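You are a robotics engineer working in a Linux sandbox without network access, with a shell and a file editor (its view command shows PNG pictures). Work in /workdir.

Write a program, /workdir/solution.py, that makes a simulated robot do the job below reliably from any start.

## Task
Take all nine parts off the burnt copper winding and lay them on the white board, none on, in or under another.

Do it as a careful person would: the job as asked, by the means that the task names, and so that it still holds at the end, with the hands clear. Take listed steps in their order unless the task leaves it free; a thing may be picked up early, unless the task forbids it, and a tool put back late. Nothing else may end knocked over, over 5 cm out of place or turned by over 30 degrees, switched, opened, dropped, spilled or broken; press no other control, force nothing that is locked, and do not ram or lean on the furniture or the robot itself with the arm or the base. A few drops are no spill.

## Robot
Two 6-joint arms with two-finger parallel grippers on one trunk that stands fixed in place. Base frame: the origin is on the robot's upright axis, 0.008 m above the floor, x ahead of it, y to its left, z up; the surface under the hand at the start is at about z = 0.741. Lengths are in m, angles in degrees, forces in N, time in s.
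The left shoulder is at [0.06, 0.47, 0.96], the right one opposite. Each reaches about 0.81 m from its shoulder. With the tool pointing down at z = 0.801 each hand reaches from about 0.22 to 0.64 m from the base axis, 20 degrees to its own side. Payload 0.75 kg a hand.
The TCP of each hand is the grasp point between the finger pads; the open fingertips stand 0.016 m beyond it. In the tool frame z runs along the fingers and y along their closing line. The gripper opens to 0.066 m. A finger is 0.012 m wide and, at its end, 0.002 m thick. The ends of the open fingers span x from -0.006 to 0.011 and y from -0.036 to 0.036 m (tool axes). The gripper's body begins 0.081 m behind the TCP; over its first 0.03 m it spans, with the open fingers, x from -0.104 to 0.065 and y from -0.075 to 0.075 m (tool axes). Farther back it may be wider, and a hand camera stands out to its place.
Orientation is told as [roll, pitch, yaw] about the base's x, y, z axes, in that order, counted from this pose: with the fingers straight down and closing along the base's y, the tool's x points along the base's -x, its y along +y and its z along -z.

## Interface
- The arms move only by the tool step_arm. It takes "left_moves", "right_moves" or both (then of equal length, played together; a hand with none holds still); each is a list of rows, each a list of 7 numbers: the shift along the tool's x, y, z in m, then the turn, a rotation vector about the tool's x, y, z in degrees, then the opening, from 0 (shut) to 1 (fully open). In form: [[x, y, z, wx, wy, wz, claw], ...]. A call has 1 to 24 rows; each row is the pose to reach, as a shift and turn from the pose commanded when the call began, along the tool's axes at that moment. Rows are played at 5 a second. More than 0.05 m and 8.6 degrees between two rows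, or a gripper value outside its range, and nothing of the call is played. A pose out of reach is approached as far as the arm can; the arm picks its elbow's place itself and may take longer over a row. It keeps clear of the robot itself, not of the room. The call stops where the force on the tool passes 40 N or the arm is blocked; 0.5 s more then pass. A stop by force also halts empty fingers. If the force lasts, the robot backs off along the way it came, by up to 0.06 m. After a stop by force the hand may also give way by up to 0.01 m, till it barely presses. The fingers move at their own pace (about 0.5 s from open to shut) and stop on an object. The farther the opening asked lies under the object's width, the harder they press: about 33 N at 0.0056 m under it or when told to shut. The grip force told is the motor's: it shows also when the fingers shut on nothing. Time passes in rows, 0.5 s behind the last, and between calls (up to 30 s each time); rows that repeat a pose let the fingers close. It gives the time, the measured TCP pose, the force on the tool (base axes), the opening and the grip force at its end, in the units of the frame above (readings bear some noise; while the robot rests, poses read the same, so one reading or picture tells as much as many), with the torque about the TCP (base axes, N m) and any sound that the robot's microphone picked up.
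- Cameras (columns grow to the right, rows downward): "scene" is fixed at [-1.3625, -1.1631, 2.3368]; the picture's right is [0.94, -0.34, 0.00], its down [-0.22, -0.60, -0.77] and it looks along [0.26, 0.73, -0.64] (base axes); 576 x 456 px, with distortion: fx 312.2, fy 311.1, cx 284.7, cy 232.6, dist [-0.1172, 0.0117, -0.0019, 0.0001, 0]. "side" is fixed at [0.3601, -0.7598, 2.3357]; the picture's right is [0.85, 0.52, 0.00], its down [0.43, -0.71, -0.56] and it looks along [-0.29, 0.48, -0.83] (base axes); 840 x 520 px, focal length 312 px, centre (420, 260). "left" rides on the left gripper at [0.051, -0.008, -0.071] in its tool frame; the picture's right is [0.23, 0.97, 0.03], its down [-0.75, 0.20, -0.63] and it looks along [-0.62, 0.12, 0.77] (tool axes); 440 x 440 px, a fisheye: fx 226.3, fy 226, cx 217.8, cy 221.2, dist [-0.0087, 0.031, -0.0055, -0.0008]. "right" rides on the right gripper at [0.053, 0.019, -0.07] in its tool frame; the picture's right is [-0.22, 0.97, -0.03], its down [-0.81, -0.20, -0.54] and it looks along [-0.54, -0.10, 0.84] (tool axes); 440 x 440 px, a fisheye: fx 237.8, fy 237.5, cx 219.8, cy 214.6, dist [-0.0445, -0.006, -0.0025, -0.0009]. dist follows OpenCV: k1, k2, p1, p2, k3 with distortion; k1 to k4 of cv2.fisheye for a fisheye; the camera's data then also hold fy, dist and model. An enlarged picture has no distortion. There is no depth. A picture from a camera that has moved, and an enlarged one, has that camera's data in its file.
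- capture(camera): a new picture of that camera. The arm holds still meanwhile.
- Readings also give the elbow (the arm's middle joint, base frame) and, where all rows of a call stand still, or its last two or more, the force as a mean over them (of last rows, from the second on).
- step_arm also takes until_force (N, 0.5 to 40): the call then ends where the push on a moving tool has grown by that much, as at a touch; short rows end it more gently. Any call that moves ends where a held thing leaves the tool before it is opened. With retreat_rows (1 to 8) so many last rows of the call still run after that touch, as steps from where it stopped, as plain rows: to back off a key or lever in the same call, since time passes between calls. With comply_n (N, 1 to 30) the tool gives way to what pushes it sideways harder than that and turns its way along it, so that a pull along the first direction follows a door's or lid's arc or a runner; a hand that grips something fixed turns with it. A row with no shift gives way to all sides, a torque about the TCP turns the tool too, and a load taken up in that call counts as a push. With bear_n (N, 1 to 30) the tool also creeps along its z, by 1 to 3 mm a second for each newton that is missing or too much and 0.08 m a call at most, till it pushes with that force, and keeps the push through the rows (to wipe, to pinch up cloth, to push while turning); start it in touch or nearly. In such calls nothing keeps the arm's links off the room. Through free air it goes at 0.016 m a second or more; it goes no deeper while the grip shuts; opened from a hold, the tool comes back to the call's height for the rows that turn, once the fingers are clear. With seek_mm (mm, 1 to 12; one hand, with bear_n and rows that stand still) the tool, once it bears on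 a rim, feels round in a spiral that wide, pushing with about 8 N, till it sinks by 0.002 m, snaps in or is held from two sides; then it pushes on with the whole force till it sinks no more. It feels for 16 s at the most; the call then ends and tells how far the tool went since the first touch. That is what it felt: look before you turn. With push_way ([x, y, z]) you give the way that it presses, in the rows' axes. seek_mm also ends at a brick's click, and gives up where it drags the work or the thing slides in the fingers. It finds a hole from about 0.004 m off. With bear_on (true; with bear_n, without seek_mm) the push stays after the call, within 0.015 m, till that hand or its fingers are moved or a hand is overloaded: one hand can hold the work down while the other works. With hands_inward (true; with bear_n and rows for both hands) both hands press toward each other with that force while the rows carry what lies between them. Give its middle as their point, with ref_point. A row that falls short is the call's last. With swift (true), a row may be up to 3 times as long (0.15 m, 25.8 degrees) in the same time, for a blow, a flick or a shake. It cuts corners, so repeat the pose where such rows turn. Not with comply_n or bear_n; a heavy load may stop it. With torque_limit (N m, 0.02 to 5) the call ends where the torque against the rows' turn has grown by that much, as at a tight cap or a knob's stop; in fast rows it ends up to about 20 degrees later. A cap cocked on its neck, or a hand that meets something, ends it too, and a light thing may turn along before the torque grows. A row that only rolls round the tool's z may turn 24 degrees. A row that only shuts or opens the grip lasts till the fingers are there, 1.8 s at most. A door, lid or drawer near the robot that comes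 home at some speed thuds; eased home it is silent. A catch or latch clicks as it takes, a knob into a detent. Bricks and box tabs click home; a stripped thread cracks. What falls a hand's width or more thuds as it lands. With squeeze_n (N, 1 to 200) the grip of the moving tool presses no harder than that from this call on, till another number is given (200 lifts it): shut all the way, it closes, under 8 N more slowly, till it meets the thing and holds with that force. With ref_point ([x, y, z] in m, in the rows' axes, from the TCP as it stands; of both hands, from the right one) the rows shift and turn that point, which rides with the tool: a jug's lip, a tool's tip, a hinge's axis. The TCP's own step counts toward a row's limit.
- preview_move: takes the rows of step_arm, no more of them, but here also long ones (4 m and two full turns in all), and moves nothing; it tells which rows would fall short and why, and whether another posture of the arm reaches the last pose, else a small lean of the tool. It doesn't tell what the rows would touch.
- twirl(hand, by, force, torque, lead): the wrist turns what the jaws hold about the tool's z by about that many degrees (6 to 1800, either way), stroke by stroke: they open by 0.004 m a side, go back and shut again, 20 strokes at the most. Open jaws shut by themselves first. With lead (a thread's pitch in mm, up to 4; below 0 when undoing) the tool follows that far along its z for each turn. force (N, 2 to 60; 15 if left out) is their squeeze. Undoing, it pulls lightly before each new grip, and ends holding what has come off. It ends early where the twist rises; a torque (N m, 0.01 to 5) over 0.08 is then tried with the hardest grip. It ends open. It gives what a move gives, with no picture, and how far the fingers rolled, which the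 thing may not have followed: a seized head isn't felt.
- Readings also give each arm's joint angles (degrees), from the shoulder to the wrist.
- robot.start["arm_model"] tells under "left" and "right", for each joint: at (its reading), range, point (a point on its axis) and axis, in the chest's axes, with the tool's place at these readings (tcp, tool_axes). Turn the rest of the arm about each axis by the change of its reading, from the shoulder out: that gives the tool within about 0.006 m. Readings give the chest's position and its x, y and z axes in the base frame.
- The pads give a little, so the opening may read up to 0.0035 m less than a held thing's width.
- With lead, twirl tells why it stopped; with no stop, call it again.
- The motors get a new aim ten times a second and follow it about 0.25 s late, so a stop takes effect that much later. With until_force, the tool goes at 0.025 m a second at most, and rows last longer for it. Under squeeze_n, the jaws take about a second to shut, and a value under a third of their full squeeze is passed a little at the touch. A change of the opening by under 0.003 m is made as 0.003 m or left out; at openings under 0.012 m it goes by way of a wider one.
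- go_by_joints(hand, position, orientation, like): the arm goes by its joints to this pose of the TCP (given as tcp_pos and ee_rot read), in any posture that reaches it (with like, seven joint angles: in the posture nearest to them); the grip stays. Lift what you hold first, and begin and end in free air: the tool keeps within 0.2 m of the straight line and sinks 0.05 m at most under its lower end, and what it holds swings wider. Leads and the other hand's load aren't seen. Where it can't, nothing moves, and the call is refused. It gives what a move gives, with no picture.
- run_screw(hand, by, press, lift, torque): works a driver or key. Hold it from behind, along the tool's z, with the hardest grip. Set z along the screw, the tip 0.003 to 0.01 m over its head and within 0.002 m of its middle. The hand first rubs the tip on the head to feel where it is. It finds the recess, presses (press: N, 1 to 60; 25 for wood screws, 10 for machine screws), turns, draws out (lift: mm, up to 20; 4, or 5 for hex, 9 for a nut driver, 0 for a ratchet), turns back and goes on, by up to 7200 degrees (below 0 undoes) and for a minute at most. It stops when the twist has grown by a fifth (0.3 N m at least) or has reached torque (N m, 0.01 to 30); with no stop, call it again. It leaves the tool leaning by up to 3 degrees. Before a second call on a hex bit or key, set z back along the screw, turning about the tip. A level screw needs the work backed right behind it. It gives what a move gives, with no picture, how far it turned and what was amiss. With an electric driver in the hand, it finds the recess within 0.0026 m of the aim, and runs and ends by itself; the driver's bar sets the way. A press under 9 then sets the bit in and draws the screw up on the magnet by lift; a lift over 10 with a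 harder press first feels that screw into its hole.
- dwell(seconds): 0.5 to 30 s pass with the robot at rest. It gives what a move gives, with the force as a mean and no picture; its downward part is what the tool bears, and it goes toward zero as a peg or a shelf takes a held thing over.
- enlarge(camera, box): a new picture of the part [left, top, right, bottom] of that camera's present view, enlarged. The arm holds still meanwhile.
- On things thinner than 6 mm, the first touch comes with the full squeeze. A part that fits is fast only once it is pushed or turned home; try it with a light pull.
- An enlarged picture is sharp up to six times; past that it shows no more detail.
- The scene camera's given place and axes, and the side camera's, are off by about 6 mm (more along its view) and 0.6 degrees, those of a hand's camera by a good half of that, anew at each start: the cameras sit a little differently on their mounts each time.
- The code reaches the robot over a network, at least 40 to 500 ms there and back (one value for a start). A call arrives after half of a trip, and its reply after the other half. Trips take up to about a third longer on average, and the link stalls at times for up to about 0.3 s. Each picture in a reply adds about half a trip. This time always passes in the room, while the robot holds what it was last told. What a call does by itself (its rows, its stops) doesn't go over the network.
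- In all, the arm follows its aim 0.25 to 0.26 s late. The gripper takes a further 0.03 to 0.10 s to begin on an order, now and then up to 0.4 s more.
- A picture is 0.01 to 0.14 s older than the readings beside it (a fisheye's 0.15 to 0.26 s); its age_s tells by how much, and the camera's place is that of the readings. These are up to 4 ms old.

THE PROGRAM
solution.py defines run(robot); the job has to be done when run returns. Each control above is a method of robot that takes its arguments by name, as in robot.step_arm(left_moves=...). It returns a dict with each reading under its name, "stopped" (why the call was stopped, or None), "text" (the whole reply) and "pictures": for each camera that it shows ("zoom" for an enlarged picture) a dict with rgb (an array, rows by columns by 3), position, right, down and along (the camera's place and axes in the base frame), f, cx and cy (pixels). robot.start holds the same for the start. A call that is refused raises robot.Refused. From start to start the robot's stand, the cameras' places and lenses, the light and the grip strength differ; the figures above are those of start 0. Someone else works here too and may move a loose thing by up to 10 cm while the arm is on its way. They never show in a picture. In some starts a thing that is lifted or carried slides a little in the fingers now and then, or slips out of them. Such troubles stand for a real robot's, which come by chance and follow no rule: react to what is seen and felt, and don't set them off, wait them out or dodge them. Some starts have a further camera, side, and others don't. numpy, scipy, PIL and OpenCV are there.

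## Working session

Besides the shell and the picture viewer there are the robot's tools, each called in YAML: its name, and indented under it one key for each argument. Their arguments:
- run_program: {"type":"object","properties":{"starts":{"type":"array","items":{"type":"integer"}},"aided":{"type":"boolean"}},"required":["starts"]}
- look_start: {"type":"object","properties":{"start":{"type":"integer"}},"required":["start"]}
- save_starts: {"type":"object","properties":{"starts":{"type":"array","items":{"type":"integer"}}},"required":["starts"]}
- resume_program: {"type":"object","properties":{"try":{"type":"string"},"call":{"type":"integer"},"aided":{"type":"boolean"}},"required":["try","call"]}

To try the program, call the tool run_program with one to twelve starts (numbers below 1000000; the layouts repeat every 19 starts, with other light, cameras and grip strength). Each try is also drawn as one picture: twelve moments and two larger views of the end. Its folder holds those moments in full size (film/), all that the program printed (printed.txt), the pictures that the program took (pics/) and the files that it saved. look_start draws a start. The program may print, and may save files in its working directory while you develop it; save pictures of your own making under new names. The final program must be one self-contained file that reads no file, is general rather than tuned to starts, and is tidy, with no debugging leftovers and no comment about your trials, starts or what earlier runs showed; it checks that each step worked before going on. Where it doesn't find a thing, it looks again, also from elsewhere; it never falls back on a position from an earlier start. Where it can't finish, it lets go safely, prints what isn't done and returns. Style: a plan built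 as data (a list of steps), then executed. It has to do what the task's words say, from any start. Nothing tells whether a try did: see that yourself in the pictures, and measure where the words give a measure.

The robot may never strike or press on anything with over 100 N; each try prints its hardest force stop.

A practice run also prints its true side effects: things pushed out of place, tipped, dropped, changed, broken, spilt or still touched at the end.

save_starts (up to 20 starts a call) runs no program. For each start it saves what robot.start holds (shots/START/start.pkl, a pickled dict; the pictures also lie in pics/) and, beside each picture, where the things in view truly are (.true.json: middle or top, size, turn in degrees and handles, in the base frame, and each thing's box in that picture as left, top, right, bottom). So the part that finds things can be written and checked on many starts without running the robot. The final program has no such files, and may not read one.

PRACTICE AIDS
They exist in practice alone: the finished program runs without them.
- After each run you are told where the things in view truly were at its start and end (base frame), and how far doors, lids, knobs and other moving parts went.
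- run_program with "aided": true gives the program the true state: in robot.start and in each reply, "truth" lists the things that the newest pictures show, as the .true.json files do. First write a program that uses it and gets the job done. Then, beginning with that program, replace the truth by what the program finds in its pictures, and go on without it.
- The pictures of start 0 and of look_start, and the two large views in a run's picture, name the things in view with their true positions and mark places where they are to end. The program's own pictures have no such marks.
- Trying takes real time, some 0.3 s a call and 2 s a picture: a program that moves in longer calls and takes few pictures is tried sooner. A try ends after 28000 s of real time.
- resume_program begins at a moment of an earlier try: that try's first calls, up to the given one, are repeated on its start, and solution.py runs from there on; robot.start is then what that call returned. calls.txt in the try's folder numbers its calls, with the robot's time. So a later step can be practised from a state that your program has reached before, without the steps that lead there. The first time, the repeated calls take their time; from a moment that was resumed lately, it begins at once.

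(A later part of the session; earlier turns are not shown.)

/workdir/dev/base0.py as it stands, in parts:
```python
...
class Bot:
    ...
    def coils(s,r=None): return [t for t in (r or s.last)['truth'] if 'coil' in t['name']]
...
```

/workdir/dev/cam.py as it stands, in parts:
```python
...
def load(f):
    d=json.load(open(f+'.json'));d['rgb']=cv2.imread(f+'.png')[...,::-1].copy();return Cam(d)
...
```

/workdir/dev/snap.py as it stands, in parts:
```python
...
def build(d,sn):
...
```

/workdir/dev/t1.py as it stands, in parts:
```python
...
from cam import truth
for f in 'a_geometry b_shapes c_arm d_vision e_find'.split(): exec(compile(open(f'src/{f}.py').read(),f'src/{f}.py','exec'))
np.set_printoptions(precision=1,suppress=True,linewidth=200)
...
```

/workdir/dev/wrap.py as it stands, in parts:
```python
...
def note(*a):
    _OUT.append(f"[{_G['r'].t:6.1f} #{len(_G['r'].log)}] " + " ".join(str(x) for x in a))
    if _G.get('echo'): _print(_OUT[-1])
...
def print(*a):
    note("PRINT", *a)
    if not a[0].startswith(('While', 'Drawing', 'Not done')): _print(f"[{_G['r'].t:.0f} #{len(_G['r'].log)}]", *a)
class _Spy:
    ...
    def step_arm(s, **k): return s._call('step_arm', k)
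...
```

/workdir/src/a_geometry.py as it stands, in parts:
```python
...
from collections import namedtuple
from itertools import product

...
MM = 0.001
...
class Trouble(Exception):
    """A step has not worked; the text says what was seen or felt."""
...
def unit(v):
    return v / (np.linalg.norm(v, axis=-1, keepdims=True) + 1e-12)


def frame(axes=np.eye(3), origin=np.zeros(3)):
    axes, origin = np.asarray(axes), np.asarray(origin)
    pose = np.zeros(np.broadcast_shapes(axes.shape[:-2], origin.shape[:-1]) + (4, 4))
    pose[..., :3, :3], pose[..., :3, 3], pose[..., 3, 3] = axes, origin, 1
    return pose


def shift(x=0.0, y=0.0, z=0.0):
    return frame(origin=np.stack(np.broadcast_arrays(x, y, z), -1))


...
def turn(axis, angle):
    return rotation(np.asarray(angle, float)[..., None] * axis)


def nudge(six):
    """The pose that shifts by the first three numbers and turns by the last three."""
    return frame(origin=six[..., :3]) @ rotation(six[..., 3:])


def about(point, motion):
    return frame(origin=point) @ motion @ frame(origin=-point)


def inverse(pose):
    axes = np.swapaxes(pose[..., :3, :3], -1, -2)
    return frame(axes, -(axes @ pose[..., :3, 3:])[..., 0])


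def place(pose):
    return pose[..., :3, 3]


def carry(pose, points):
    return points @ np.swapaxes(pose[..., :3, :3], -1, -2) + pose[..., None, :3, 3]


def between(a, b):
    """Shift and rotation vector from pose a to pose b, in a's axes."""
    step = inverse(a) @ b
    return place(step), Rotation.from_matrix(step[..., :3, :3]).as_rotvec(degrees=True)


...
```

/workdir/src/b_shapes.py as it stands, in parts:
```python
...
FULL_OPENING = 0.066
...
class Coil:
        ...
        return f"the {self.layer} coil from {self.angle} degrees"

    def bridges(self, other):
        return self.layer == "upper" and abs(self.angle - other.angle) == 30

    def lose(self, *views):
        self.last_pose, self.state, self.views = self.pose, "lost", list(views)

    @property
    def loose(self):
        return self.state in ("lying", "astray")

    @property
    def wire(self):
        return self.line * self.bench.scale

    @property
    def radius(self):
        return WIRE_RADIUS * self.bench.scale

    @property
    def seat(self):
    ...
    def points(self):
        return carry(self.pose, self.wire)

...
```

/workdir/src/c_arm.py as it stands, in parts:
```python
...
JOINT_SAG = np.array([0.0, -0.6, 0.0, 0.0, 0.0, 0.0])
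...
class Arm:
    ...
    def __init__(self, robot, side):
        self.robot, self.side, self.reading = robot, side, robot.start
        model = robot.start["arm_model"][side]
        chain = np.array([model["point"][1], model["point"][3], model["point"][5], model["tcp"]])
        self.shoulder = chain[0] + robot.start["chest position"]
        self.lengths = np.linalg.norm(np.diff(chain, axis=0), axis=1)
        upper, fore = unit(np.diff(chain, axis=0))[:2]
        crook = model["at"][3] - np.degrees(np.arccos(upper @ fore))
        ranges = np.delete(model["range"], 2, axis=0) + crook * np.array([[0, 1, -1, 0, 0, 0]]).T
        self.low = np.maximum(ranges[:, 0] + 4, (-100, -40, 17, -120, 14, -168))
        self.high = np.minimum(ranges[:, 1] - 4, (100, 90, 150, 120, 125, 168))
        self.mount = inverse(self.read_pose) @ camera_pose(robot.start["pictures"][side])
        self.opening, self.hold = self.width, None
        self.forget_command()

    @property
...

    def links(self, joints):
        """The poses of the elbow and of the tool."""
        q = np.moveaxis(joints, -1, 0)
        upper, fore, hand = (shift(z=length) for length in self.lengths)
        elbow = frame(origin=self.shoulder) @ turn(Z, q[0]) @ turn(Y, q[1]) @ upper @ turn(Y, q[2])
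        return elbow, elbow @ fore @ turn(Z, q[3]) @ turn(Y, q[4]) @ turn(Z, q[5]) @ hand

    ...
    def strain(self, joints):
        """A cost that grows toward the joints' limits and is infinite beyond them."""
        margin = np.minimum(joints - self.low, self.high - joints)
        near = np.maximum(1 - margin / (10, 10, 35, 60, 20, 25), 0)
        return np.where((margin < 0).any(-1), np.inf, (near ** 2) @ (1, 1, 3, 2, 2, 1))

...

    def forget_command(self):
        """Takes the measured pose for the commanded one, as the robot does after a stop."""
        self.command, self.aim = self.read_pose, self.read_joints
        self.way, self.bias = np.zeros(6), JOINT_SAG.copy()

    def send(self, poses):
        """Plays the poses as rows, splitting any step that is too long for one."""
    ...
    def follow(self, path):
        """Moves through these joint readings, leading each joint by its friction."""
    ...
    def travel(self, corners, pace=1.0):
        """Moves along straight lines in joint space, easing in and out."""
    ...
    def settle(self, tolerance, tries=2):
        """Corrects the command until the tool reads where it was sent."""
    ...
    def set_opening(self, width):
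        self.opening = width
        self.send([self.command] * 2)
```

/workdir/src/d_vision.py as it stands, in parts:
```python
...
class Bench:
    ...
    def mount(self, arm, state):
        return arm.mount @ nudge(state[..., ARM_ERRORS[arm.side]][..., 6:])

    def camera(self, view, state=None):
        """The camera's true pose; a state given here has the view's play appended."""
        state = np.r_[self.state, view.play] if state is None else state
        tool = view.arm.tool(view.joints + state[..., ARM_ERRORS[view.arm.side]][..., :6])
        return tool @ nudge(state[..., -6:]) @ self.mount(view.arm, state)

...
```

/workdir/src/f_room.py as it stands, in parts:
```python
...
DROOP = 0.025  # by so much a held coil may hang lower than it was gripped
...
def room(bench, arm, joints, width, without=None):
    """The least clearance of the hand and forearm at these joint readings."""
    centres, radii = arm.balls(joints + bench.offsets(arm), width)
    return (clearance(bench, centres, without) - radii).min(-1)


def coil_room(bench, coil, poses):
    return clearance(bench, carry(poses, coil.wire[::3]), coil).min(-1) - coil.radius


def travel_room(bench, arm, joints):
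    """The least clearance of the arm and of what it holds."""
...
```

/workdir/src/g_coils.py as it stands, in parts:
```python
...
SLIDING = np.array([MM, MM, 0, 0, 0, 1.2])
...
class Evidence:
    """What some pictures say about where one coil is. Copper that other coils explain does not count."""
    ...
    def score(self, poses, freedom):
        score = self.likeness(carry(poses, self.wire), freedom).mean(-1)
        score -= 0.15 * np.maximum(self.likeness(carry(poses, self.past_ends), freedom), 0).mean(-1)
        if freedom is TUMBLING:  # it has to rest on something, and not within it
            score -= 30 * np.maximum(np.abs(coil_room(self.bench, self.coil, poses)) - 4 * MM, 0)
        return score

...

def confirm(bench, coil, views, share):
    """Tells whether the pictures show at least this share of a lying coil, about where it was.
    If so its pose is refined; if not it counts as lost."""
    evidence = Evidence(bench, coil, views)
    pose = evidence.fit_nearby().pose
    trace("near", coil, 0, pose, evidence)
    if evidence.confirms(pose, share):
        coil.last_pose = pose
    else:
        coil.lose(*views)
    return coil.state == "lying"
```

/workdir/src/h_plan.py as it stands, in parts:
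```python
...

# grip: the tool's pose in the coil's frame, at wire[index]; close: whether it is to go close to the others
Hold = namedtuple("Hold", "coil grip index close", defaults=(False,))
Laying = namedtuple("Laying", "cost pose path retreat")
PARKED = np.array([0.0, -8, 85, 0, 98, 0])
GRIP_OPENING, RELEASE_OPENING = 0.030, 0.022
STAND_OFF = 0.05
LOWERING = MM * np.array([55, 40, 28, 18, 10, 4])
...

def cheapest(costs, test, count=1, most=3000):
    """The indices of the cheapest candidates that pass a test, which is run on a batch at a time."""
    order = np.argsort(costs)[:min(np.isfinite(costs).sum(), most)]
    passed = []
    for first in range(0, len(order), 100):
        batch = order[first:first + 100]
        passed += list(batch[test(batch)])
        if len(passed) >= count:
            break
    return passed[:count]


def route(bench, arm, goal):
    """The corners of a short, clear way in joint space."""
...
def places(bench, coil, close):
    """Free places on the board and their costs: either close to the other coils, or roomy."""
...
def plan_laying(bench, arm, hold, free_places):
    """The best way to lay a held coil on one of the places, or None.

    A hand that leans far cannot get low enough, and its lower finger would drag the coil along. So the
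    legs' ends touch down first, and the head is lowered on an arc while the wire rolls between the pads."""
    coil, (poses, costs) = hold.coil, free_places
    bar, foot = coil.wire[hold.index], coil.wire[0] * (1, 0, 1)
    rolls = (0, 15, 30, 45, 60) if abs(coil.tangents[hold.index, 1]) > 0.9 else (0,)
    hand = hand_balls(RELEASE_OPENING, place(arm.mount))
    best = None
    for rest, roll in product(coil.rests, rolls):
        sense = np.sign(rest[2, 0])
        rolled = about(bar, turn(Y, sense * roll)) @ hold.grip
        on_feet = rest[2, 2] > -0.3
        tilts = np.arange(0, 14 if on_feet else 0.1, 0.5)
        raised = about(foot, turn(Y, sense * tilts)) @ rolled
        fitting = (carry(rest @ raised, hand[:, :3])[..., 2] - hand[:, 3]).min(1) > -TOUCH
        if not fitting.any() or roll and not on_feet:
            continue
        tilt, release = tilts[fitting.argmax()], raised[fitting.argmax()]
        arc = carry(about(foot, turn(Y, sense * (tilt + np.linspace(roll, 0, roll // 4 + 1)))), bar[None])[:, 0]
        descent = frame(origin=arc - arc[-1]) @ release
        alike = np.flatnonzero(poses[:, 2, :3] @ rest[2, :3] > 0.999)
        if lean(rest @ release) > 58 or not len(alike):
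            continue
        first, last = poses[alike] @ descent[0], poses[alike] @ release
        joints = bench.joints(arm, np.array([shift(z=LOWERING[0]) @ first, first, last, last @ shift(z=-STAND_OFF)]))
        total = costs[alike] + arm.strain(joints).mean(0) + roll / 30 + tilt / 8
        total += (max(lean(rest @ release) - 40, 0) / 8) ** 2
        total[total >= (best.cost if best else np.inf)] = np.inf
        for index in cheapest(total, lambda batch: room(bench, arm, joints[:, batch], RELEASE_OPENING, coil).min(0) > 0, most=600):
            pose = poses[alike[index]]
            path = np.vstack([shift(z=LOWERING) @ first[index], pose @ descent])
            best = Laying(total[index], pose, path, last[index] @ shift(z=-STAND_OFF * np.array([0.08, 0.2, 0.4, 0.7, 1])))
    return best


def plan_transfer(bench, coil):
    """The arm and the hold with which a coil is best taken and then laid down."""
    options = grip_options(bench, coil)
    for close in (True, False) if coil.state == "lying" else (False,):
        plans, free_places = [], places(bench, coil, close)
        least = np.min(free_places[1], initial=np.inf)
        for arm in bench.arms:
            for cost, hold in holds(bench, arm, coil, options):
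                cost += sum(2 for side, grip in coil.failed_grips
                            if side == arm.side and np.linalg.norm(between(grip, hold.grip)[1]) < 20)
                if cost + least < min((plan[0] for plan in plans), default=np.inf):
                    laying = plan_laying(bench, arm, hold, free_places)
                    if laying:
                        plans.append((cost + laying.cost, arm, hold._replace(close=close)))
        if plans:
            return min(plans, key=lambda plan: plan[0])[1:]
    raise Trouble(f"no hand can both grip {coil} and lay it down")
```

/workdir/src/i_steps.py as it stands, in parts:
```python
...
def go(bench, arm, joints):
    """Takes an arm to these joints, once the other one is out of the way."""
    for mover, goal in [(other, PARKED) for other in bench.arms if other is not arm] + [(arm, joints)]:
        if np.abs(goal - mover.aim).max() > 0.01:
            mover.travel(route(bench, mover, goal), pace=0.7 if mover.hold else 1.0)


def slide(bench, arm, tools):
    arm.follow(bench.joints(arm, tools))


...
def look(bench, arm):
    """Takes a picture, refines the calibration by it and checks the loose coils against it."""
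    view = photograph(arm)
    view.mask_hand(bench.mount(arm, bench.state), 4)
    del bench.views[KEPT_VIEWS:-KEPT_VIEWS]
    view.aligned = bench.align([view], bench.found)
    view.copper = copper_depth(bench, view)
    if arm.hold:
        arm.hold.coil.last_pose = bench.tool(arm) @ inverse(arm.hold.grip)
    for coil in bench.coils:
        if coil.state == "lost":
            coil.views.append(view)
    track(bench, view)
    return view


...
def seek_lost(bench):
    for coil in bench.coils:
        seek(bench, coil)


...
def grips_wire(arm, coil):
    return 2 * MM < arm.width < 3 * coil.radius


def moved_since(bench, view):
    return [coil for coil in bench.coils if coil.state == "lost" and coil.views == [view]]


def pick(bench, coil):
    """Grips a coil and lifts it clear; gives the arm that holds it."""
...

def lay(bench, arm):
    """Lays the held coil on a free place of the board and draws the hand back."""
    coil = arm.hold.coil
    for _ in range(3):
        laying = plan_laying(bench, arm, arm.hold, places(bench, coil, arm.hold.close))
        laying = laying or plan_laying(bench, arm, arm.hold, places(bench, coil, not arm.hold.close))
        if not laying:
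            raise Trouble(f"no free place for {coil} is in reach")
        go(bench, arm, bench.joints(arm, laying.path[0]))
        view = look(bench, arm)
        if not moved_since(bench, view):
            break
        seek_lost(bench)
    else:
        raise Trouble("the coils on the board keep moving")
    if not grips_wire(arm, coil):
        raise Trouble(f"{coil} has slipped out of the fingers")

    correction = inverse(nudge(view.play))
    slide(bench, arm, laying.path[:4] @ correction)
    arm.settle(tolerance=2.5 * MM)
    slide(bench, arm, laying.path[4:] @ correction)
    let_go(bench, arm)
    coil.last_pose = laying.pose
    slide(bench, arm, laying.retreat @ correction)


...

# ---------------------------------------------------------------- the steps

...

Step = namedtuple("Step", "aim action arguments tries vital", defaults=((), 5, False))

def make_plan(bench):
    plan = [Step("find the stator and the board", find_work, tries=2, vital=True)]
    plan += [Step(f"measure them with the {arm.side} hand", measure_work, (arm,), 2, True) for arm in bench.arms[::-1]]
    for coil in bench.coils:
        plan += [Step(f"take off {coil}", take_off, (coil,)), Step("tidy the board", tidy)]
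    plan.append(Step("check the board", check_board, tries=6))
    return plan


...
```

```bash
cd /workdir && cat dev/ed.py build.sh && cp -r src tmp/src_008 && python - <<'E'
import sys;sys.path.insert(0,'dev')
def sub(f,a,b):
    p=f'src/{f}.py';s=open(p).read();assert s.count(a)==1,(f,a,s.count(a));open(p,'w').write(s.replace(a,b))
sub('c_arm','''        self.opening, self.hold = self.width, None
        self.forget_command()
''','''        self.command, self.opening, self.hold = self.read_pose, self.width, None
        self.relax()
''')
sub('c_arm','''    def forget_command(self):
        """Takes the measured pose for the commanded one, as the robot does after a stop."""
        self.command, self.aim = self.read_pose, self.read_joints
        self.way, self.bias = np.zeros(6), JOINT_SAG.copy()
''','''    def relax(self):
        """Lets the next move start from where the arm is, without the corrections gathered so far."""
        self.aim, self.way, self.bias = self.read_joints, np.zeros(6), JOINT_SAG.copy()
''')
sub('c_arm','''                self.forget_command()
                raise''','''                self.command = self.read_pose
                self.relax()
                raise''')
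sub('c_arm','''    def links(self, joints):''','''    @property
    def held_up(self):
        """How far the tool stays above where it was sent."""
        return place(self.read_pose - self.tool(self.aim))[2]

    def links(self, joints):''')
sub('h_plan','''# grip: the tool's pose in the coil's frame, at wire[index]; close: whether it is to go close to the others
Hold = namedtuple("Hold", "coil grip index close", defaults=(False,))
Laying = namedtuple("Laying", "cost pose path retreat")
''','''Laying = namedtuple("Laying", "cost pose path")
''')
sub('h_plan','''def cheapest(''','''@dataclass
class Hold:
    coil: Coil
    grip: np.ndarray  # the tool's pose in the coil's frame
    index: int  # the gripped point of the wire
    close: bool = False  # whether the coil is to go close to the others
    hanging: bool = False  # whether it has rolled between the pads and hangs down
    setbacks: int = 0


def cheapest(''')
sub('a_geometry','from itertools','from dataclasses import dataclass, replace\nfrom itertools')
sub('h_plan','hold._replace(close=close)','replace(hold, close=close)')
sub('h_plan','''    legs' ends touch down first, and the head is lowered on an arc while the wire rolls between the pads."""
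''','''    legs' ends touch down first, and the head is lowered on an arc while the wire rolls between the pads.
    For a coil that hangs, the arc begins nearly upright over its far side."""
''')
sub('h_plan','''    rolls = (0, 15, 30, 45, 60) if abs(coil.tangents[hold.index, 1]) > 0.9 else (0,)
''','''    rolls, far = ((0, 15, 30, 45, 60), foot) if abs(coil.tangents[hold.index, 1]) > 0.9 else ((0,), bar * (1, -1, 1))
    hinge = unit(np.cross(bar - far, X))
''')
sub('h_plan','''        if not fitting.any() or roll and not on_feet:
            continue
        tilt, release = tilts[fitting.argmax()], raised[fitting.argmax()]
        arc = carry(about(foot, turn(Y, sense * (tilt + np.linspace(roll, 0, roll // 4 + 1)))), bar[None])[:, 0]
''','''        sweep = 75 if hold.hanging else roll
        if not fitting.any() or sweep and not on_feet:
            continue
        tilt, release = tilts[fitting.argmax()], raised[fitting.argmax()]
        arc = carry(about(far, turn(hinge, sense * (tilt + np.linspace(sweep, 0, sweep // 4 + 1)))), bar[None])[:, 0]
''')
sub('h_plan','''            path = np.vstack([shift(z=LOWERING) @ first[index], pose @ descent])
            best = Laying(total[index], pose, path, last[index] @ shift(z=-STAND_OFF * np.array([0.08, 0.2, 0.4, 0.7, 1])))
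''','''            best = Laying(total[index], pose, np.vstack([shift(z=LOWERING) @ first[index], pose @ descent]))
''')
sub('g_coils','''def confirm(bench''','''def hangs(bench, hold, view):
    """Whether the picture shows a held coil rolled downward about the gripped wire."""
    coil, rolls = hold.coil, np.arange(-120, 121, 4)
    poses = coil.pose @ about(coil.wire[hold.index], turn(coil.tangents[hold.index], rolls))
    scores = Evidence(bench, coil, [view]).score(poses, SLIDING)
    low = carry(poses, coil.wire)[..., 2].min(1) < coil.points[:, 2].min() - DROOP
    return scores[low].max(initial=-np.inf) > scores[np.abs(rolls) <= 16].max() + 0.07


def confirm(bench''')
s=open('src/i_steps.py').read()
a=s.index('def lay(bench');b=s.index('# ---------------------------------------------------------------- the steps')
s=s[:a]+'''def hover(bench, arm):
    """Brings the held coil over a place that a new picture shows to be free; gives the way down."""
    hold, coil = arm.hold, arm.hold.coil
    for _ in range(4):
        laying = plan_laying(bench, arm, hold, places(bench, coil, hold.close))
        laying = laying or plan_laying(bench, arm, hold, places(bench, coil, not hold.close))
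        if not laying:
            raise Trouble(f"no free place for {coil} is in reach")
        go(bench, arm, bench.joints(arm, laying.path[0]))
        view = look(bench, arm)
        if not grips_wire(arm, coil):
            raise Trouble(f"{coil} has slipped out of the fingers")
        if moved_since(bench, view):
            seek_lost(bench)
        elif not hold.hanging and hangs(bench, hold, view):
            hold.hanging = True
        else:
            return laying._replace(path=laying.path @ inverse(nudge(view.play)))
    raise Trouble("the coils on the board keep moving")


def lower(bench, arm, tools, slack):
    slide(bench, arm, tools)
    if arm.held_up > slack:
        raise Trouble(f"{arm.hold.coil} has touched down early")


def lay(bench, arm):
    """Lays the held coil on a free place of the board and draws the hand back. If it touches down early,
    it counts as hanging at the next try; if it then does so again, it is let go where it stands."""
    hold, laying = arm.hold, hover(bench, arm)
    try:
        lower(bench, arm, laying.path[:4], 5 * MM)
        arm.settle(tolerance=2.5 * MM)
        lower(bench, arm, laying.path[4:], 18 * MM)
    except Trouble:
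        if hold.hanging:
            arm.relax()
            let_go(bench, arm)
        hold.hanging = True
        raise
    let_go(bench, arm)
    hold.coil.last_pose = laying.pose
    slide(bench, arm, laying.path[-1] @ shift(z=-STAND_OFF * np.array([0.08, 0.2, 0.4, 0.7, 1])))


def let_go(bench, arm):
    """Opens the fingers; the coil counts as lost until it is seen again."""
    coil = arm.hold.coil
    coil.last_pose, arm.hold = bench.tool(arm) @ inverse(arm.hold.grip), None
    coil.lose()
    arm.set_opening(RELEASE_OPENING)


def put_down(bench, arm):
    """The last resort: lowers the held coil onto whatever is beneath it, and lets go there."""
    tools = shift(z=-np.arange(0, 0.35, 0.008)) @ bench.tool(arm)
    joints = bench.joints(arm, tools)
    free = np.isfinite(arm.strain(joints)) & (room(bench, arm, joints, RELEASE_OPENING) > 0)
    free &= coil_room(bench, arm.hold.coil, tools @ inverse(arm.hold.grip)) > 0
    try:
        slide(bench, arm, tools[:max(free.argmin(), 1)])
    finally:
        arm.relax()
        let_go(bench, arm)
    draw_back(bench, arm)


def draw_back(bench, arm):
    """Takes a hand that is close to something into free air: backward, upward or in between."""
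    if travel_room(bench, arm, arm.read_joints) < 0.015:
        tool, steps = bench.tool(arm), STAND_OFF * np.linspace(0.1, 1, 6)[:, None]
        ways = [frame(origin=steps * unit(share * Z - (1 - share) * tool[:3, 2])) @ tool for share in (0, 0.5, 1)]
        slide(bench, arm, max(ways, key=lambda way: travel_room(bench, arm, bench.joints(arm, way)).clip(None, 0).sum()))


def move(bench, coil):
    """Brings a coil onto the board, or on it up to the others, and sees where it has come to lie."""
    lay(bench, pick(bench, coil))
    seek_lost(bench)


def catch_up(bench):
    """Finishes what a trouble has left open: a coil that is still held, or one that is lost."""
    for arm in bench.arms:
        if arm.hold:
            (lay if arm.hold.setbacks < 3 else put_down)(bench, arm)
    seek_lost(bench)


def recover(bench):
    """After a trouble: notes a coil that has left the fingers, and draws the hands back into free air."""
    for arm in bench.arms:
        try:
            if travel_room(bench, arm, arm.read_joints) < 0.015:
                arm.relax()
            if arm.hold:
                arm.hold.setbacks += 1
                if not (grips_wire(arm, arm.hold.coil) and arm.hold.coil.drawn):
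                    let_go(bench, arm)
            elif arm.opening < RELEASE_OPENING:
                arm.set_opening(min(max(arm.width + 0.01, RELEASE_OPENING), FULL_OPENING))
            draw_back(bench, arm)
        except Trouble as trouble:
            print(f"Drawing the {arm.side} hand back: {trouble}.")


'''+s[b:]
open('src/i_steps.py','w').write(s)
sub('c_arm','''        self.send([self.command] * 2)''','''        self.follow([self.aim] * 2)''')
sub('i_steps','''Step = namedtuple(''','''def free_hands(bench):
    for arm in bench.arms:
        (put_down if arm.hold else draw_back)(bench, arm)


Step = namedtuple(''')
sub('i_steps','''    plan.append(Step("check the board", check_board, tries=6))
    return plan
''','''    return plan + [Step("check the board", check_board, tries=6), Step("free the hands", free_hands)]
''')
sub('i_steps','''        arm.hold.coil.last_pose = bench.tool(arm) @ inverse(arm.hold.grip)
''','''        arm.hold.coil.last_pose = bench.tool(arm) @ nudge(view.play) @ inverse(arm.hold.grip)
''')
E
./build.sh; cat > dev/t20.py <<'E'
from snap import *
for d in sorted(glob.glob(f'runs/{sys.argv[1]}*')):
    o=[]
    for sn in pickle.load(open(d+'/held.pkl','rb'))[:15 if d[-1]=='9' else 99]:
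        b,c,V=build(d,sn);v=V[0];a=v.arm
        c.last_pose=b.camera(v)@inverse(b.mount(a,b.state))@inverse(sn['grip'])
        h=Hold(c,sn['grip'],sn['index'],sn['close']);s=hangs(b,h,v)
        P=places(b,c,h.close);L0=plan_laying(b,a,h,P);h.hanging=True;L=plan_laying(b,a,h,P)
        o.append(f"{sn['call']}{c.layer[0]}{'c' if h.close else ''}{'!' if s else ''}:"+(f"{L.cost-L0.cost:.1f}/{np.linalg.norm(place(L.pose-L0.pose))*1000:.0f}" if L else 'NONE'))
    print(d[-7:],' '.join(o),flush=True)
E
python dev/t20.py 008
```

```text
def sub(f,a,b,n=1):
    s=open(f).read();assert s.count(a)>=1,(f,a);open(f,'w').write(s.replace(a,b) if n==0 else s.replace(a,b,n))
def cut(f,a,z,b):
    """replace from a up to (not incl.) z; z=None: to the end"""
    s=open(f).read();i=s.index(a);j=len(s) if z is None else s.index(z,i);open(f,'w').write(s[:i]+b+s[j:])
#!/bin/bash
cd /workdir
cat src/[a-z]_*.py dev/wrap.py $1 > solution.py
python -c "import ast;ast.parse(open('solution.py').read())" && python -c "import solution" && wc -l solution.py
1749 solution.py
start10 44u:0.4/20 65uc:0.1/0 86u:0.3/40 106uc:0.0/0 127u:0.1/40 146uc:0.2/0 167u:0.3/46 188uc:0.0/150 208l:0.0/60 228lc:0.0/0 248l:0.1/39 267lc:-0.0/0 285l:0.0/0 306lc:0.0/0 324l:0.0/0 343lc:0.0/0 362l:0.0/0
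start11 44u:0.9/59 79uc:0.1/0 101u:1.2/59 121uc:0.1/160 142u:1.0/102 161uc:0.0/0 183u:1.1/1 204uc:0.0/165 224l:0.7/19 244lc:0.0/0 264l:0.7/4 282lc:0.0/0 303l:0.7/4 322lc:0.0/0 341l:0.2/20 364lc:0.2/0 386l:0.2/20
start13 45u:0.0/101 68uc:0.2/8 89u:0.0/41 107uc:0.1/160 130u:NONE 150uc:0.0/0 170u:NONE 192uc:0.1/160 212l:NONE 234lc:-0.0/0 255l:NONE 274lc:0.2/0 293l:NONE 313lc:0.0/0 332l:NONE 353lc:0.0/0 377l:2.9/11
start14 44u:4.2/21 65uc:0.0/0 84u:0.0/38 114uc:0.7/180 135u:NONE 156uc:0.0/0 177u:6.5/40 197uc:0.0/0 216l:2.4/29 235lc:0.0/0 259l:1.9/4 280lc:0.0/0 300l:4.9/22 321lc:0.0/0 339l:1.4/29 357lc:0.0/0 378l:0.2/0
start15 43u:0.6/116 66uc:0.1/0 86u:0.4/57 105uc:0.2/156 126u:1.4/60 159uc:0.0/0 179u:1.3/1 196uc:0.1/169 218l:0.2/45 239lc:0.0/0 259l:0.5/19 278lc:0.0/0 297l:0.5/19 318lc:0.0/27 338l:0.5/20 358lc:0.1/0 379l:0.4/20
_start2 46u:0.0/42 66uc:0.7/16 86u:1.2/29 107uc:0.1/169 130u:1.1/29 151uc:0.0/0 172u:1.4/20 189uc:0.0/0 207l:0.3/0 226lc:0.0/0 246l:0.6/0 267lc:0.0/0 287l:0.7/38 309lc:0.0/0 328l:0.3/0 350lc:0.4/16 371l:1.0/0
_start6 45u:0.0/70 65uc:1.4/11 85u:0.0/70 102uc:0.0/0 122u:NONE 145uc:1.3/11 168u:NONE 190uc:0.0/0 208l:NONE 228lc!:0.0/0 249lc:NONE 265uc:1.8/53 283uc:1.4/11 305l:NONE 325lc:0.0/0 347l:NONE 367lc:0.0/0 389l:NONE 411l:1.6/80
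_start7 46u:1.4/37 66uc:0.1/0 88u:7.6/61 108uc:0.4/165 131u:2.1/42 151uc:0.0/0 173u:1.6/37 193uc:0.4/165 215l:1.2/28 235lc:0.0/0 256l:0.7/0 275lc:0.0/0 295l:1.1/38 314lc:0.0/27 336l:1.8/45 356lc!:0.1/0 379l:1.7/63
_start8 44u:0.0/80 67uc:0.7/10 87u:0.0/89 108uc:0.1/0 127u:0.0/100 150uc:-0.0/0 169u:0.0/19 193uc:0.0/0 212l:0.1/188 234lc:0.0/0 254l:0.0/60 277lc:0.9/32 297l:-0.0/0 319lc:1.0/30 339l:-0.0/0 360lc:0.2/0 379l:0.0/0
_start9 43u:0.0/102 63uc:-0.0/25 83u:0.0/122 104uc:0.0/9 123u:0.0/0 144uc:1.9/2 166u:0.0/0 189uc!:0.0/0 209l:-0.0/0 230lc:0.2/8 252l:0.0/20 274lc:0.0/0 292l!:0.0/40 299l!:0.0/40 306l:0.0/40
```

```bash
cd /workdir && cat > dev/e.py <<'E'
def sub(f,a,b):
    p=f'/workdir/src/{f}.py';s=open(p).read();assert s.count(a)==1,(f,a,s.count(a));open(p,'w').write(s.replace(a,b))
E
python - <<'E'
import sys;sys.path.insert(0,'dev')
from e import sub
sub('h_plan','''    for rest, roll in product(coil.rests, rolls):
        sense = np.sign(rest[2, 0])
''','''    for rest, roll, hang in product(coil.rests, rolls, (75, 55, 0) if hold.hanging else (0,)):
        sense, sweep = np.sign(rest[2, 0]), max(roll, hang)
''')
sub('h_plan','''        sweep = 75 if hold.hanging else roll
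''','')
sub('h_plan','roll / 30 + tilt / 8\n','roll / 30 + tilt / 8 - hang / 5\n')
E
cat > dev/x_stray.py <<'E'


# ---- test disturbance of my own: opens the fingers or loosens the grip during a carry
_pick = pick
_N = dict(n=0)
def pick(bench, coil):
    seated = coil.state == "seated"
    arm = _pick(bench, coil)
    rng = _N.setdefault('rng', np.random.default_rng(int(abs(bench.robot.start['left_tcp_pos'][0]) * 1e4)))
    _N['n'] += 1
    if _N.setdefault('done', {}).get(coil): return arm
    k = bench.coils.index(coil)
    if seated and k in (0, 5):      # weak grip until the hover: lets it roll
        _N['done'][coil] = 1
        L = plan_laying(bench, arm, arm.hold, places(bench, coil, False))
        go(bench, arm, bench.joints(arm, shift(z=0.07) @ L.path[0]))
        w = arm.width
        note('TEST loosen')
        rows = [[0, 0, 0, 0, 0, 0, 0]] * 8
        arm.reading = bench.robot.step_arm(**{arm.side + '_moves': rows, 'squeeze_n': 2})
        arm.reading = bench.robot.step_arm(**{arm.side + '_moves': rows[:3], 'squeeze_n': 200})
    elif seated and k in (2, 7) or not seated and k in (3, 6):
        _N['done'][coil] = 1
        if seated:
            L = plan_laying(bench, arm, arm.hold, places(bench, coil, False))
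            way = np.vstack([arm.aim, route(bench, arm, bench.joints(arm, L.path[0]))])
            dense = np.vstack([np.linspace(a, b, 10) for a, b in zip(way, way[1:])])
            d = np.linalg.norm((place(arm.tool(dense)) - place(bench.stator))[:, :2], axis=1)
            i = max(int(np.argmax(d > rng.uniform(0.11, 0.17))), 1)
            arm.travel(dense[1:i + 1], 0.7)
        else:                       # onto the pack
            other = bench.coils[k - 1]
            t = bench.tool(arm).copy(); t[:2, 3] += (other.points.mean(0) - coil.points.mean(0))[:2]
            if np.isfinite(arm.strain(bench.joints(arm, t))): go(bench, arm, bench.joints(arm, t))
        note('TEST drop')
        arm.set_opening(0.02); arm.set_opening(0)
        raise Trouble('test drop')
    return arm
E
sed -i 's/> 650/> 900/' dev/wrap.py; ./build.sh dev/x_stray.py
```

```text
1786 solution.py
```

run_program:
  starts: [0,1,3,4,5,6,9,12]
  aided: true

```text
start 0: the program ran to its end; ended at 2854 s after 901 calls; force stops 0; side effects: ws coil4 on the floor; picture: runs/009_start0/film.png
truly, at the start (base frame, m): white board top [0.48, -0.184, 0.741], turned -90.0 degrees; lower burnt coil middle [0.499, 0.234, 0.836], turned 60.0 degrees; lower burnt coil middle [0.42, 0.234, 0.836], turned 120.0 degrees; lower burnt coil middle [0.38, 0.165, 0.836], turned -180.0 degrees; lower burnt coil middle [0.42, 0.097, 0.836], turned -120.0 degrees; lower burnt coil middle [0.499, 0.097, 0.836], turned -60.0 degrees; upper burnt coil middle [0.459, 0.234, 0.85], turned 90.0 degrees; upper burnt coil middle [0.4, 0.2, 0.85], turned 150.0 degrees; upper burnt coil middle [0.4, 0.131, 0.85], turned -150.0 degrees; upper burnt coil middle [0.46, 0.097, 0.85],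 turned -90.0 degrees; green plug middle [0.332, 0.412, 0.738], turned 180.0 degrees; red plug middle [0.372, 0.412, 0.738], turned 180.0 degrees; blue plug middle [0.292, 0.412, 0.738], turned 180.0 degrees; black plug middle [0.412, 0.412, 0.738], turned 180.0 degrees; yellow plug middle [0.452, 0.413, 0.738], turned 180.0 degrees
truly, at the end (base frame, m): white board top [0.48, -0.184, 0.741], turned -90.0 degrees; lower burnt coil middle [0.325, -0.302, 0.747], turned -92.0 degrees; lower burnt coil middle [0.505, -0.123, 0.747], turned 0.0 degrees; lower burnt coil middle [0.353, -0.091, 0.747], turned 90.0 degrees; lower burnt coil middle [0.609, -0.106, 0.747], turned 91.0 degrees; upper burnt coil middle [0.46, -0.219, 0.75], turned -179.0 degrees; upper burnt coil middle [0.456, -0.313, 0.75], turned -179.0 degrees; upper burnt coil middle [0.62, -0.208, 0.75], turned 0.0 degrees; upper burnt coil middle [0.609, -0.313, 0.75], turned -1.0 degrees; green plug middle [0.332, 0.412, 0.738], turned 180.0 degrees; blue plug middle [0.292, 0.412, 0.738], turned 180.0 degrees; red plug middle [0.372, 0.412, 0.738], turned 180.0 degrees; black plug middle [0.412, 0.412, 0.738], turned 180.0 degrees
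too long

start 1: the program ran to its end; ended at 1009 s after 543 calls; force stops 2, the hardest at 40 N; side effects: none; picture: runs/009_start1/film.png
truly, at the start (base frame, m): white board top [0.465, -0.253, 0.746], turned -92.0 degrees; lower burnt coil middle [0.5, 0.162, 0.837], turned 58.0 degrees; lower burnt coil middle [0.423, 0.166, 0.837], turned 118.0 degrees; lower burnt coil middle [0.383, 0.101, 0.837], turned 178.0 degrees; lower burnt coil middle [0.418, 0.033, 0.837], turned -122.0 degrees; upper burnt coil middle [0.462, 0.164, 0.85], turned 88.0 degrees; upper burnt coil middle [0.403, 0.133, 0.85], turned 148.0 degrees; upper burnt coil middle [0.4, 0.067, 0.85], turned -152.0 degrees; upper burnt coil middle [0.456, 0.032, 0.85], turned -92.0 degrees; red plug middle [0.383, 0.348, 0.743], turned 177.0 degrees; green plug middle [0.343, 0.35, 0.743], turned 177.0 degrees; black plug middle [0.423, 0.347, 0.743], turned 177.0 degrees; blue plug middle [0.303, 0.351, 0.743], turned 177.0 degrees; yellow plug middle [0.463, 0.345, 0.743], turned 177.0 degrees
truly, at the end (base frame, m): white board top [0.465, -0.253, 0.746], turned -92.0 degrees; lower burnt coil middle [0.455, -0.297, 0.751], turned -5.0 degrees; lower burnt coil middle [0.462, -0.209, 0.751], turned -4.0 degrees; lower burnt coil middle [0.613, -0.129, 0.773], turned 176.0 degrees; lower burnt coil middle [0.335, -0.159, 0.763], turned 88.0 degrees; lower burnt coil middle [0.316, -0.366, 0.751], turned -94.0 degrees; upper burnt coil middle [0.59, -0.214, 0.753], turned -3.0 degrees; upper burnt coil middle [0.442, -0.387, 0.751], turned -2.0 degrees; upper burnt coil middle [0.587, -0.302, 0.753], turned -4.0 degrees; upper burnt coil middle [0.587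, -0.391, 0.753], turned -4.0 degrees; yellow plug middle [0.463, 0.345, 0.743], turned 177.0 degrees
[1009 #543] All nine coils lie apart on the board.

start 3: the program ran to its end; ended at 1192 s after 548 calls; force stops 0; side effects: none; picture: runs/009_start3/film.png
truly, at the start (base frame, m): white board top [0.385, -0.113, 0.754], turned -92.0 degrees; lower burnt coil middle [0.421, 0.302, 0.847], turned 58.0 degrees; lower burnt coil middle [0.343, 0.306, 0.847], turned 118.0 degrees; lower burnt coil middle [0.302, 0.24, 0.847], turned 178.0 degrees; lower burnt coil middle [0.338, 0.172, 0.847], turned -122.0 degrees; lower burnt coil middle [0.415, 0.169, 0.847], turned -62.0 degrees; upper burnt coil middle [0.382, 0.304, 0.86], turned 88.0 degrees; upper burnt coil middle [0.323, 0.273, 0.86], turned 148.0 degrees; upper burnt coil middle [0.32, 0.206, 0.86], turned -152.0 degrees; upper burnt coil middle [0.377, 0.17, 0.86], turned -92.0 degrees; yellow plug middle [0.383, 0.484, 0.751], turned 177.0 degrees; black plug middle [0.343, 0.486, 0.751], turned 177.0 degrees; red plug middle [0.303, 0.488, 0.751], turned 177.0 degrees; green plug middle [0.263, 0.489, 0.751], turned 177.0 degrees; blue plug middle [0.223, 0.491, 0.751], turned 177.0 degrees
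truly, at the end (base frame, m): white board top [0.385, -0.113, 0.754], turned -92.0 degrees; lower burnt coil middle [0.521, -0.07, 0.759], turned 173.0 degrees; lower burnt coil middle [0.244, -0.133, 0.759], turned 87.0 degrees; lower burnt coil middle [0.282, 0.002, 0.759], turned -16.0 degrees; lower burnt coil middle [0.525, 0.012, 0.759], turned 177.0 degrees; lower burnt coil middle [0.4, -0.069, 0.759], turned -3.0 degrees; upper burnt coil middle [0.361, -0.176, 0.759], turned 161.0 degrees; upper burnt coil middle [0.284, -0.25, 0.762], turned 179.0 degrees; upper burnt coil middle [0.509, -0.164, 0.759], turned 177.0 degrees; upper burnt coil middle [0.505, -0.249, 0.759], turned -2.0 degrees
[1191 #548] All nine coils lie apart on the board.

start 4: the program ran to its end; ended at 2848 s after 781 calls; force stops 1, the hardest at 40 N; side effects: ws coil4 is still touched; picture: runs/009_start4/film.png
truly, at the start (base frame, m): white board top [0.463, -0.214, 0.757], turned -84.0 degrees; lower burnt coil middle [0.438, 0.203, 0.85], turned 66.0 degrees; lower burnt coil middle [0.36, 0.195, 0.85], turned 126.0 degrees; lower burnt coil middle [0.329, 0.124, 0.85], turned -174.0 degrees; lower burnt coil middle [0.374, 0.061, 0.85], turned -114.0 degrees; lower burnt coil middle [0.452, 0.069, 0.85], turned -54.0 degrees; upper burnt coil middle [0.399, 0.199, 0.864], turned 96.0 degrees; upper burnt coil middle [0.345, 0.16, 0.864], turned 156.0 degrees; upper burnt coil middle [0.352, 0.093, 0.864], turned -144.0 degrees; upper burnt coil middle [0.413, 0.065, 0.864], turned -84.0 degrees; black plug middle [0.334, 0.373, 0.754], turned -174.0 degrees; yellow plug middle [0.374, 0.377, 0.754], turned -174.0 degrees; red plug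 middle [0.295, 0.369, 0.754], turned -174.0 degrees; green plug middle [0.255, 0.365, 0.754], turned -174.0 degrees; blue plug middle [0.215, 0.361, 0.754], turned -174.0 degrees
truly, at the end (base frame, m): white board top [0.463, -0.214, 0.757], turned -84.0 degrees; lower burnt coil middle [0.457, -0.259, 0.762], turned -175.0 degrees; lower burnt coil middle [0.448, -0.162, 0.762], turned 6.0 degrees; lower burnt coil middle [0.184, -0.096, 0.777], turned 164.0 degrees; lower burnt coil middle [0.326, -0.159, 0.762], turned 96.0 degrees; lower burnt coil middle [0.321, -0.346, 0.762], turned -84.0 degrees; upper burnt coil middle [0.579, -0.158, 0.765], turned 6.0 degrees; upper burnt coil middle [0.448, -0.35, 0.762], turned 8.0 degrees; upper burnt coil middle [0.588, -0.243, 0.765], turned 6.0 degrees; upper burnt coil middle [0.59, -0.334, 0.765], turned -174.0 degrees; black plug middle [0.334, 0.373, 0.754], turned -174.0 degrees; yellow plug middle [0.374, 0.377, 0.754], turned -174.0 degrees; red plug middle [0.295, 0.369, 0.754], turned -174.0 degrees; green plug middle [0.255, 0.365, 0.754], turned -174.0 degrees; blue plug middle [0.215, 0.361, 0.754], turned -174.0 degrees
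[2847 #781] Could not check the board.

start 5: the program ran to its end; ended at 1126 s after 542 calls; force stops 0; side effects: none; picture: runs/009_start5/film.png
truly, at the start (base frame, m): white board top [0.357, -0.139, 0.747], turned -93.0 degrees; lower burnt coil middle [0.394, 0.268, 0.827], turned 57.0 degrees; lower burnt coil middle [0.326, 0.272, 0.827], turned 117.0 degrees; lower burnt coil middle [0.289, 0.215, 0.827], turned 177.0 degrees; lower burnt coil middle [0.319, 0.154, 0.827], turned -123.0 degrees; lower burnt coil middle [0.387, 0.151, 0.827], turned -63.0 degrees; upper burnt coil middle [0.36, 0.27, 0.839], turned 87.0 degrees; upper burnt coil middle [0.308, 0.244, 0.839], turned 147.0 degrees; upper burnt coil middle [0.304, 0.185, 0.839], turned -153.0 degrees; upper burnt coil middle [0.353, 0.152, 0.839], turned -93.0 degrees; red plug middle [0.285, 0.463, 0.744], turned 176.0 degrees; black plug middle [0.325, 0.46, 0.744], turned 176.0 degrees; green plug middle [0.245, 0.465, 0.744], turned 176.0 degrees; yellow plug middle [0.365, 0.458, 0.744], turned 176.0 degrees; blue plug middle [0.205, 0.467, 0.744], turned 176.0 degrees
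truly, at the end (base frame, m): white board top [0.357, -0.139, 0.747], turned -93.0 degrees; lower burnt coil middle [0.364, -0.2, 0.751], turned 174.0 degrees; lower burnt coil middle [0.368, -0.113, 0.751], turned 0.0 degrees; lower burnt coil middle [0.243, -0.254, 0.771], turned 88.0 degrees; lower burnt coil middle [0.279, -0.023, 0.751], turned 11.0 degrees; lower burnt coil middle [0.491, -0.033, 0.771], turned 178.0 degrees; upper burnt coil middle [0.491, -0.126, 0.751], turned 176.0 degrees; upper burnt coil middle [0.346, -0.279, 0.751], turned 177.0 degrees; upper burnt coil middle [0.485, -0.206, 0.751], turned -2.0 degrees; upper burnt coil middle [0.478, -0.288, 0.754], turned -4.0 degrees
[1125 #542] All nine coils lie apart on the board.

start 6: the program ran to its end; ended at 951 s after 502 calls; force stops 0; side effects: none; picture: runs/009_start6/film.png
truly, at the start (base frame, m): white board top [0.52, -0.239, 0.745], turned -87.0 degrees; lower burnt coil middle [0.519, 0.18, 0.84], turned 63.0 degrees; lower burnt coil middle [0.44, 0.176, 0.84], turned 123.0 degrees; lower burnt coil middle [0.404, 0.105, 0.84], turned -177.0 degrees; lower burnt coil middle [0.447, 0.039, 0.84], turned -117.0 degrees; lower burnt coil middle [0.526, 0.043, 0.84], turned -57.0 degrees; upper burnt coil middle [0.479, 0.178, 0.854], turned 93.0 degrees; upper burnt coil middle [0.422, 0.14, 0.854], turned 153.0 degrees; upper burnt coil middle [0.425, 0.072, 0.854], turned -147.0 degrees; upper burnt coil middle [0.486, 0.04, 0.854], turned -87.0 degrees; red plug middle [0.385, 0.351, 0.742], turned -178.0 degrees; green plug middle [0.345, 0.349, 0.742], turned -178.0 degrees; black plug middle [0.424, 0.353, 0.742], turned -178.0 degrees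; blue plug middle [0.305, 0.347, 0.742], turned -178.0 degrees; yellow plug middle [0.464, 0.355, 0.742], turned -178.0 degrees
truly, at the end (base frame, m): white board top [0.52, -0.239, 0.745], turned -87.0 degrees; lower burnt coil middle [0.371, -0.364, 0.751], turned -88.0 degrees; lower burnt coil middle [0.5, -0.197, 0.751], turned 3.0 degrees; lower burnt coil middle [0.369, -0.245, 0.773], turned -86.0 degrees; lower burnt coil middle [0.38, -0.112, 0.763], turned -179.0 degrees; lower burnt coil middle [0.66, -0.275, 0.751], turned 3.0 degrees; upper burnt coil middle [0.491, -0.286, 0.753], turned -177.0 degrees; upper burnt coil middle [0.502, -0.374, 0.753], turned -176.0 degrees; upper burnt coil middle [0.635, -0.182, 0.753], turned 3.0 degrees; upper burnt coil middle [0.642, -0.367, 0.753], turned 3.0 degrees; green plug middle [0.345, 0.349, 0.742], turned -178.0 degrees; red plug middle [0.385, 0.351, 0.742], turned -178.0 degrees; black plug middle [0.424, 0.353, 0.742], turned -178.0 degrees; yellow plug middle [0.464, 0.355, 0.742], turned -178.0 degrees
[950 #502] All nine coils lie apart on the board.

start 9: the program ran to its end; ended at 2508 s after 805 calls; force stops 0; side effects: ws coil4 on the floor; picture: runs/009_start9/film.png
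truly, at the start (base frame, m): white board top [0.436, -0.095, 0.742], turned -89.0 degrees; lower burnt coil middle [0.441, 0.318, 0.828], turned 61.0 degrees; lower burnt coil middle [0.369, 0.316, 0.828], turned 121.0 degrees; lower burnt coil middle [0.334, 0.252, 0.828], turned -179.0 degrees; lower burnt coil middle [0.372, 0.19, 0.828], turned -119.0 degrees; lower burnt coil middle [0.445, 0.192, 0.828], turned -59.0 degrees; upper burnt coil middle [0.405, 0.317, 0.841], turned 91.0 degrees; upper burnt coil middle [0.352, 0.284, 0.841], turned 151.0 degrees; upper burnt coil middle [0.353, 0.221, 0.841], turned -149.0 degrees; upper burnt coil middle [0.408, 0.191, 0.841], turned -89.0 degrees; black plug middle [0.355, 0.5, 0.739], turned -179.0 degrees; red plug middle [0.315, 0.499, 0.739], turned -179.0 degrees; yellow plug middle [0.395, 0.501, 0.739], turned -179.0 degrees; green plug middle [0.275, 0.498, 0.739], turned -179.0 degrees; blue plug middle [0.235, 0.497, 0.739], turned -179.0 degrees
truly, at the end (base frame, m): white board top [0.436, -0.095, 0.742], turned -89.0 degrees; lower burnt coil middle [0.575, -0.07, 0.747], turned 2.0 degrees; lower burnt coil middle [0.456, -0.061, 0.747], turned 2.0 degrees; lower burnt coil middle [0.045, 0.372, 0.019], turned -2.0 degrees; lower burnt coil middle [0.321, -0.028, 0.747], turned 91.0 degrees; lower burnt coil middle [0.301, -0.238, 0.747], turned 14.0 degrees; upper burnt coil middle [0.419, -0.149, 0.747], turned -178.0 degrees; upper burnt coil middle [0.553, -0.157, 0.749], turned 2.0 degrees; upper burnt coil middle [0.424, -0.229, 0.747], turned -178.0 degrees; upper burnt coil middle [0.567, -0.236, 0.749], turned 0.0 degrees; wing nut middle [0.302, -0.632, 0.887], turned -89.0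 degrees; pump inlet cover middle [0.304, -0.699, 0.891], turned -89.0 degrees; blue plug middle [0.235, 0.497, 0.739], turned -179.0 degrees; green plug middle [0.275, 0.498, 0.739], turned -179.0 degrees
[2508 #805] Could not check the board.

start 12: the program ran to its end; ended at 2444 s after 800 calls; force stops 1, the hardest at 49 N; side effects: ws coil3 on the floor; picture: runs/009_start12/film.png
truly, at the start (base frame, m): white board top [0.418, -0.319, 0.758], turned -96.0 degrees; lower burnt coil middle [0.48, 0.092, 0.847], turned 54.0 degrees; lower burnt coil middle [0.405, 0.1, 0.847], turned 114.0 degrees; lower burnt coil middle [0.361, 0.039, 0.847], turned 174.0 degrees; lower burnt coil middle [0.391, -0.029, 0.847], turned -126.0 degrees; upper burnt coil middle [0.442, 0.096, 0.86], turned 84.0 degrees; upper burnt coil middle [0.383, 0.07, 0.86], turned 144.0 degrees; upper burnt coil middle [0.376, 0.005, 0.86], turned -156.0 degrees; upper burnt coil middle [0.428, -0.033, 0.86], turned -96.0 degrees
truly, at the end (base frame, m): white board top [0.418, -0.319, 0.758], turned -96.0 degrees; lower burnt coil middle [0.536, -0.239, 0.763], turned -8.0 degrees; lower burnt coil middle [0.346, -0.224, 0.763], turned 5.0 degrees; lower burnt coil middle [0.266, -0.425, 0.784], turned 85.0 degrees; lower burnt coil middle [0.294, -0.311, 0.774], turned 10.0 degrees; lower burnt coil middle [0.401, -0.357, 0.784], turned -8.0 degrees; upper burnt coil middle [0.382, -0.447, 0.763], turned 174.0 degrees; upper burnt coil middle [0.534, -0.374, 0.765], turned -5.0 degrees; upper burnt coil middle [0.526, -0.465, 0.765], turned -7.0 degrees; black plug middle [0.416, 0.282, 0.755], turned 173.0 degrees; red plug middle [0.377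, 0.286, 0.755], turned 173.0 degrees; green plug middle [0.337, 0.291, 0.755], turned 173.0 degrees; blue plug middle [0.297, 0.295, 0.755], turned 173.0 degrees; wing nut middle [0.213, -0.829, 0.912], turned -96.0 degrees
[2443 #800] Could not check the board.
```

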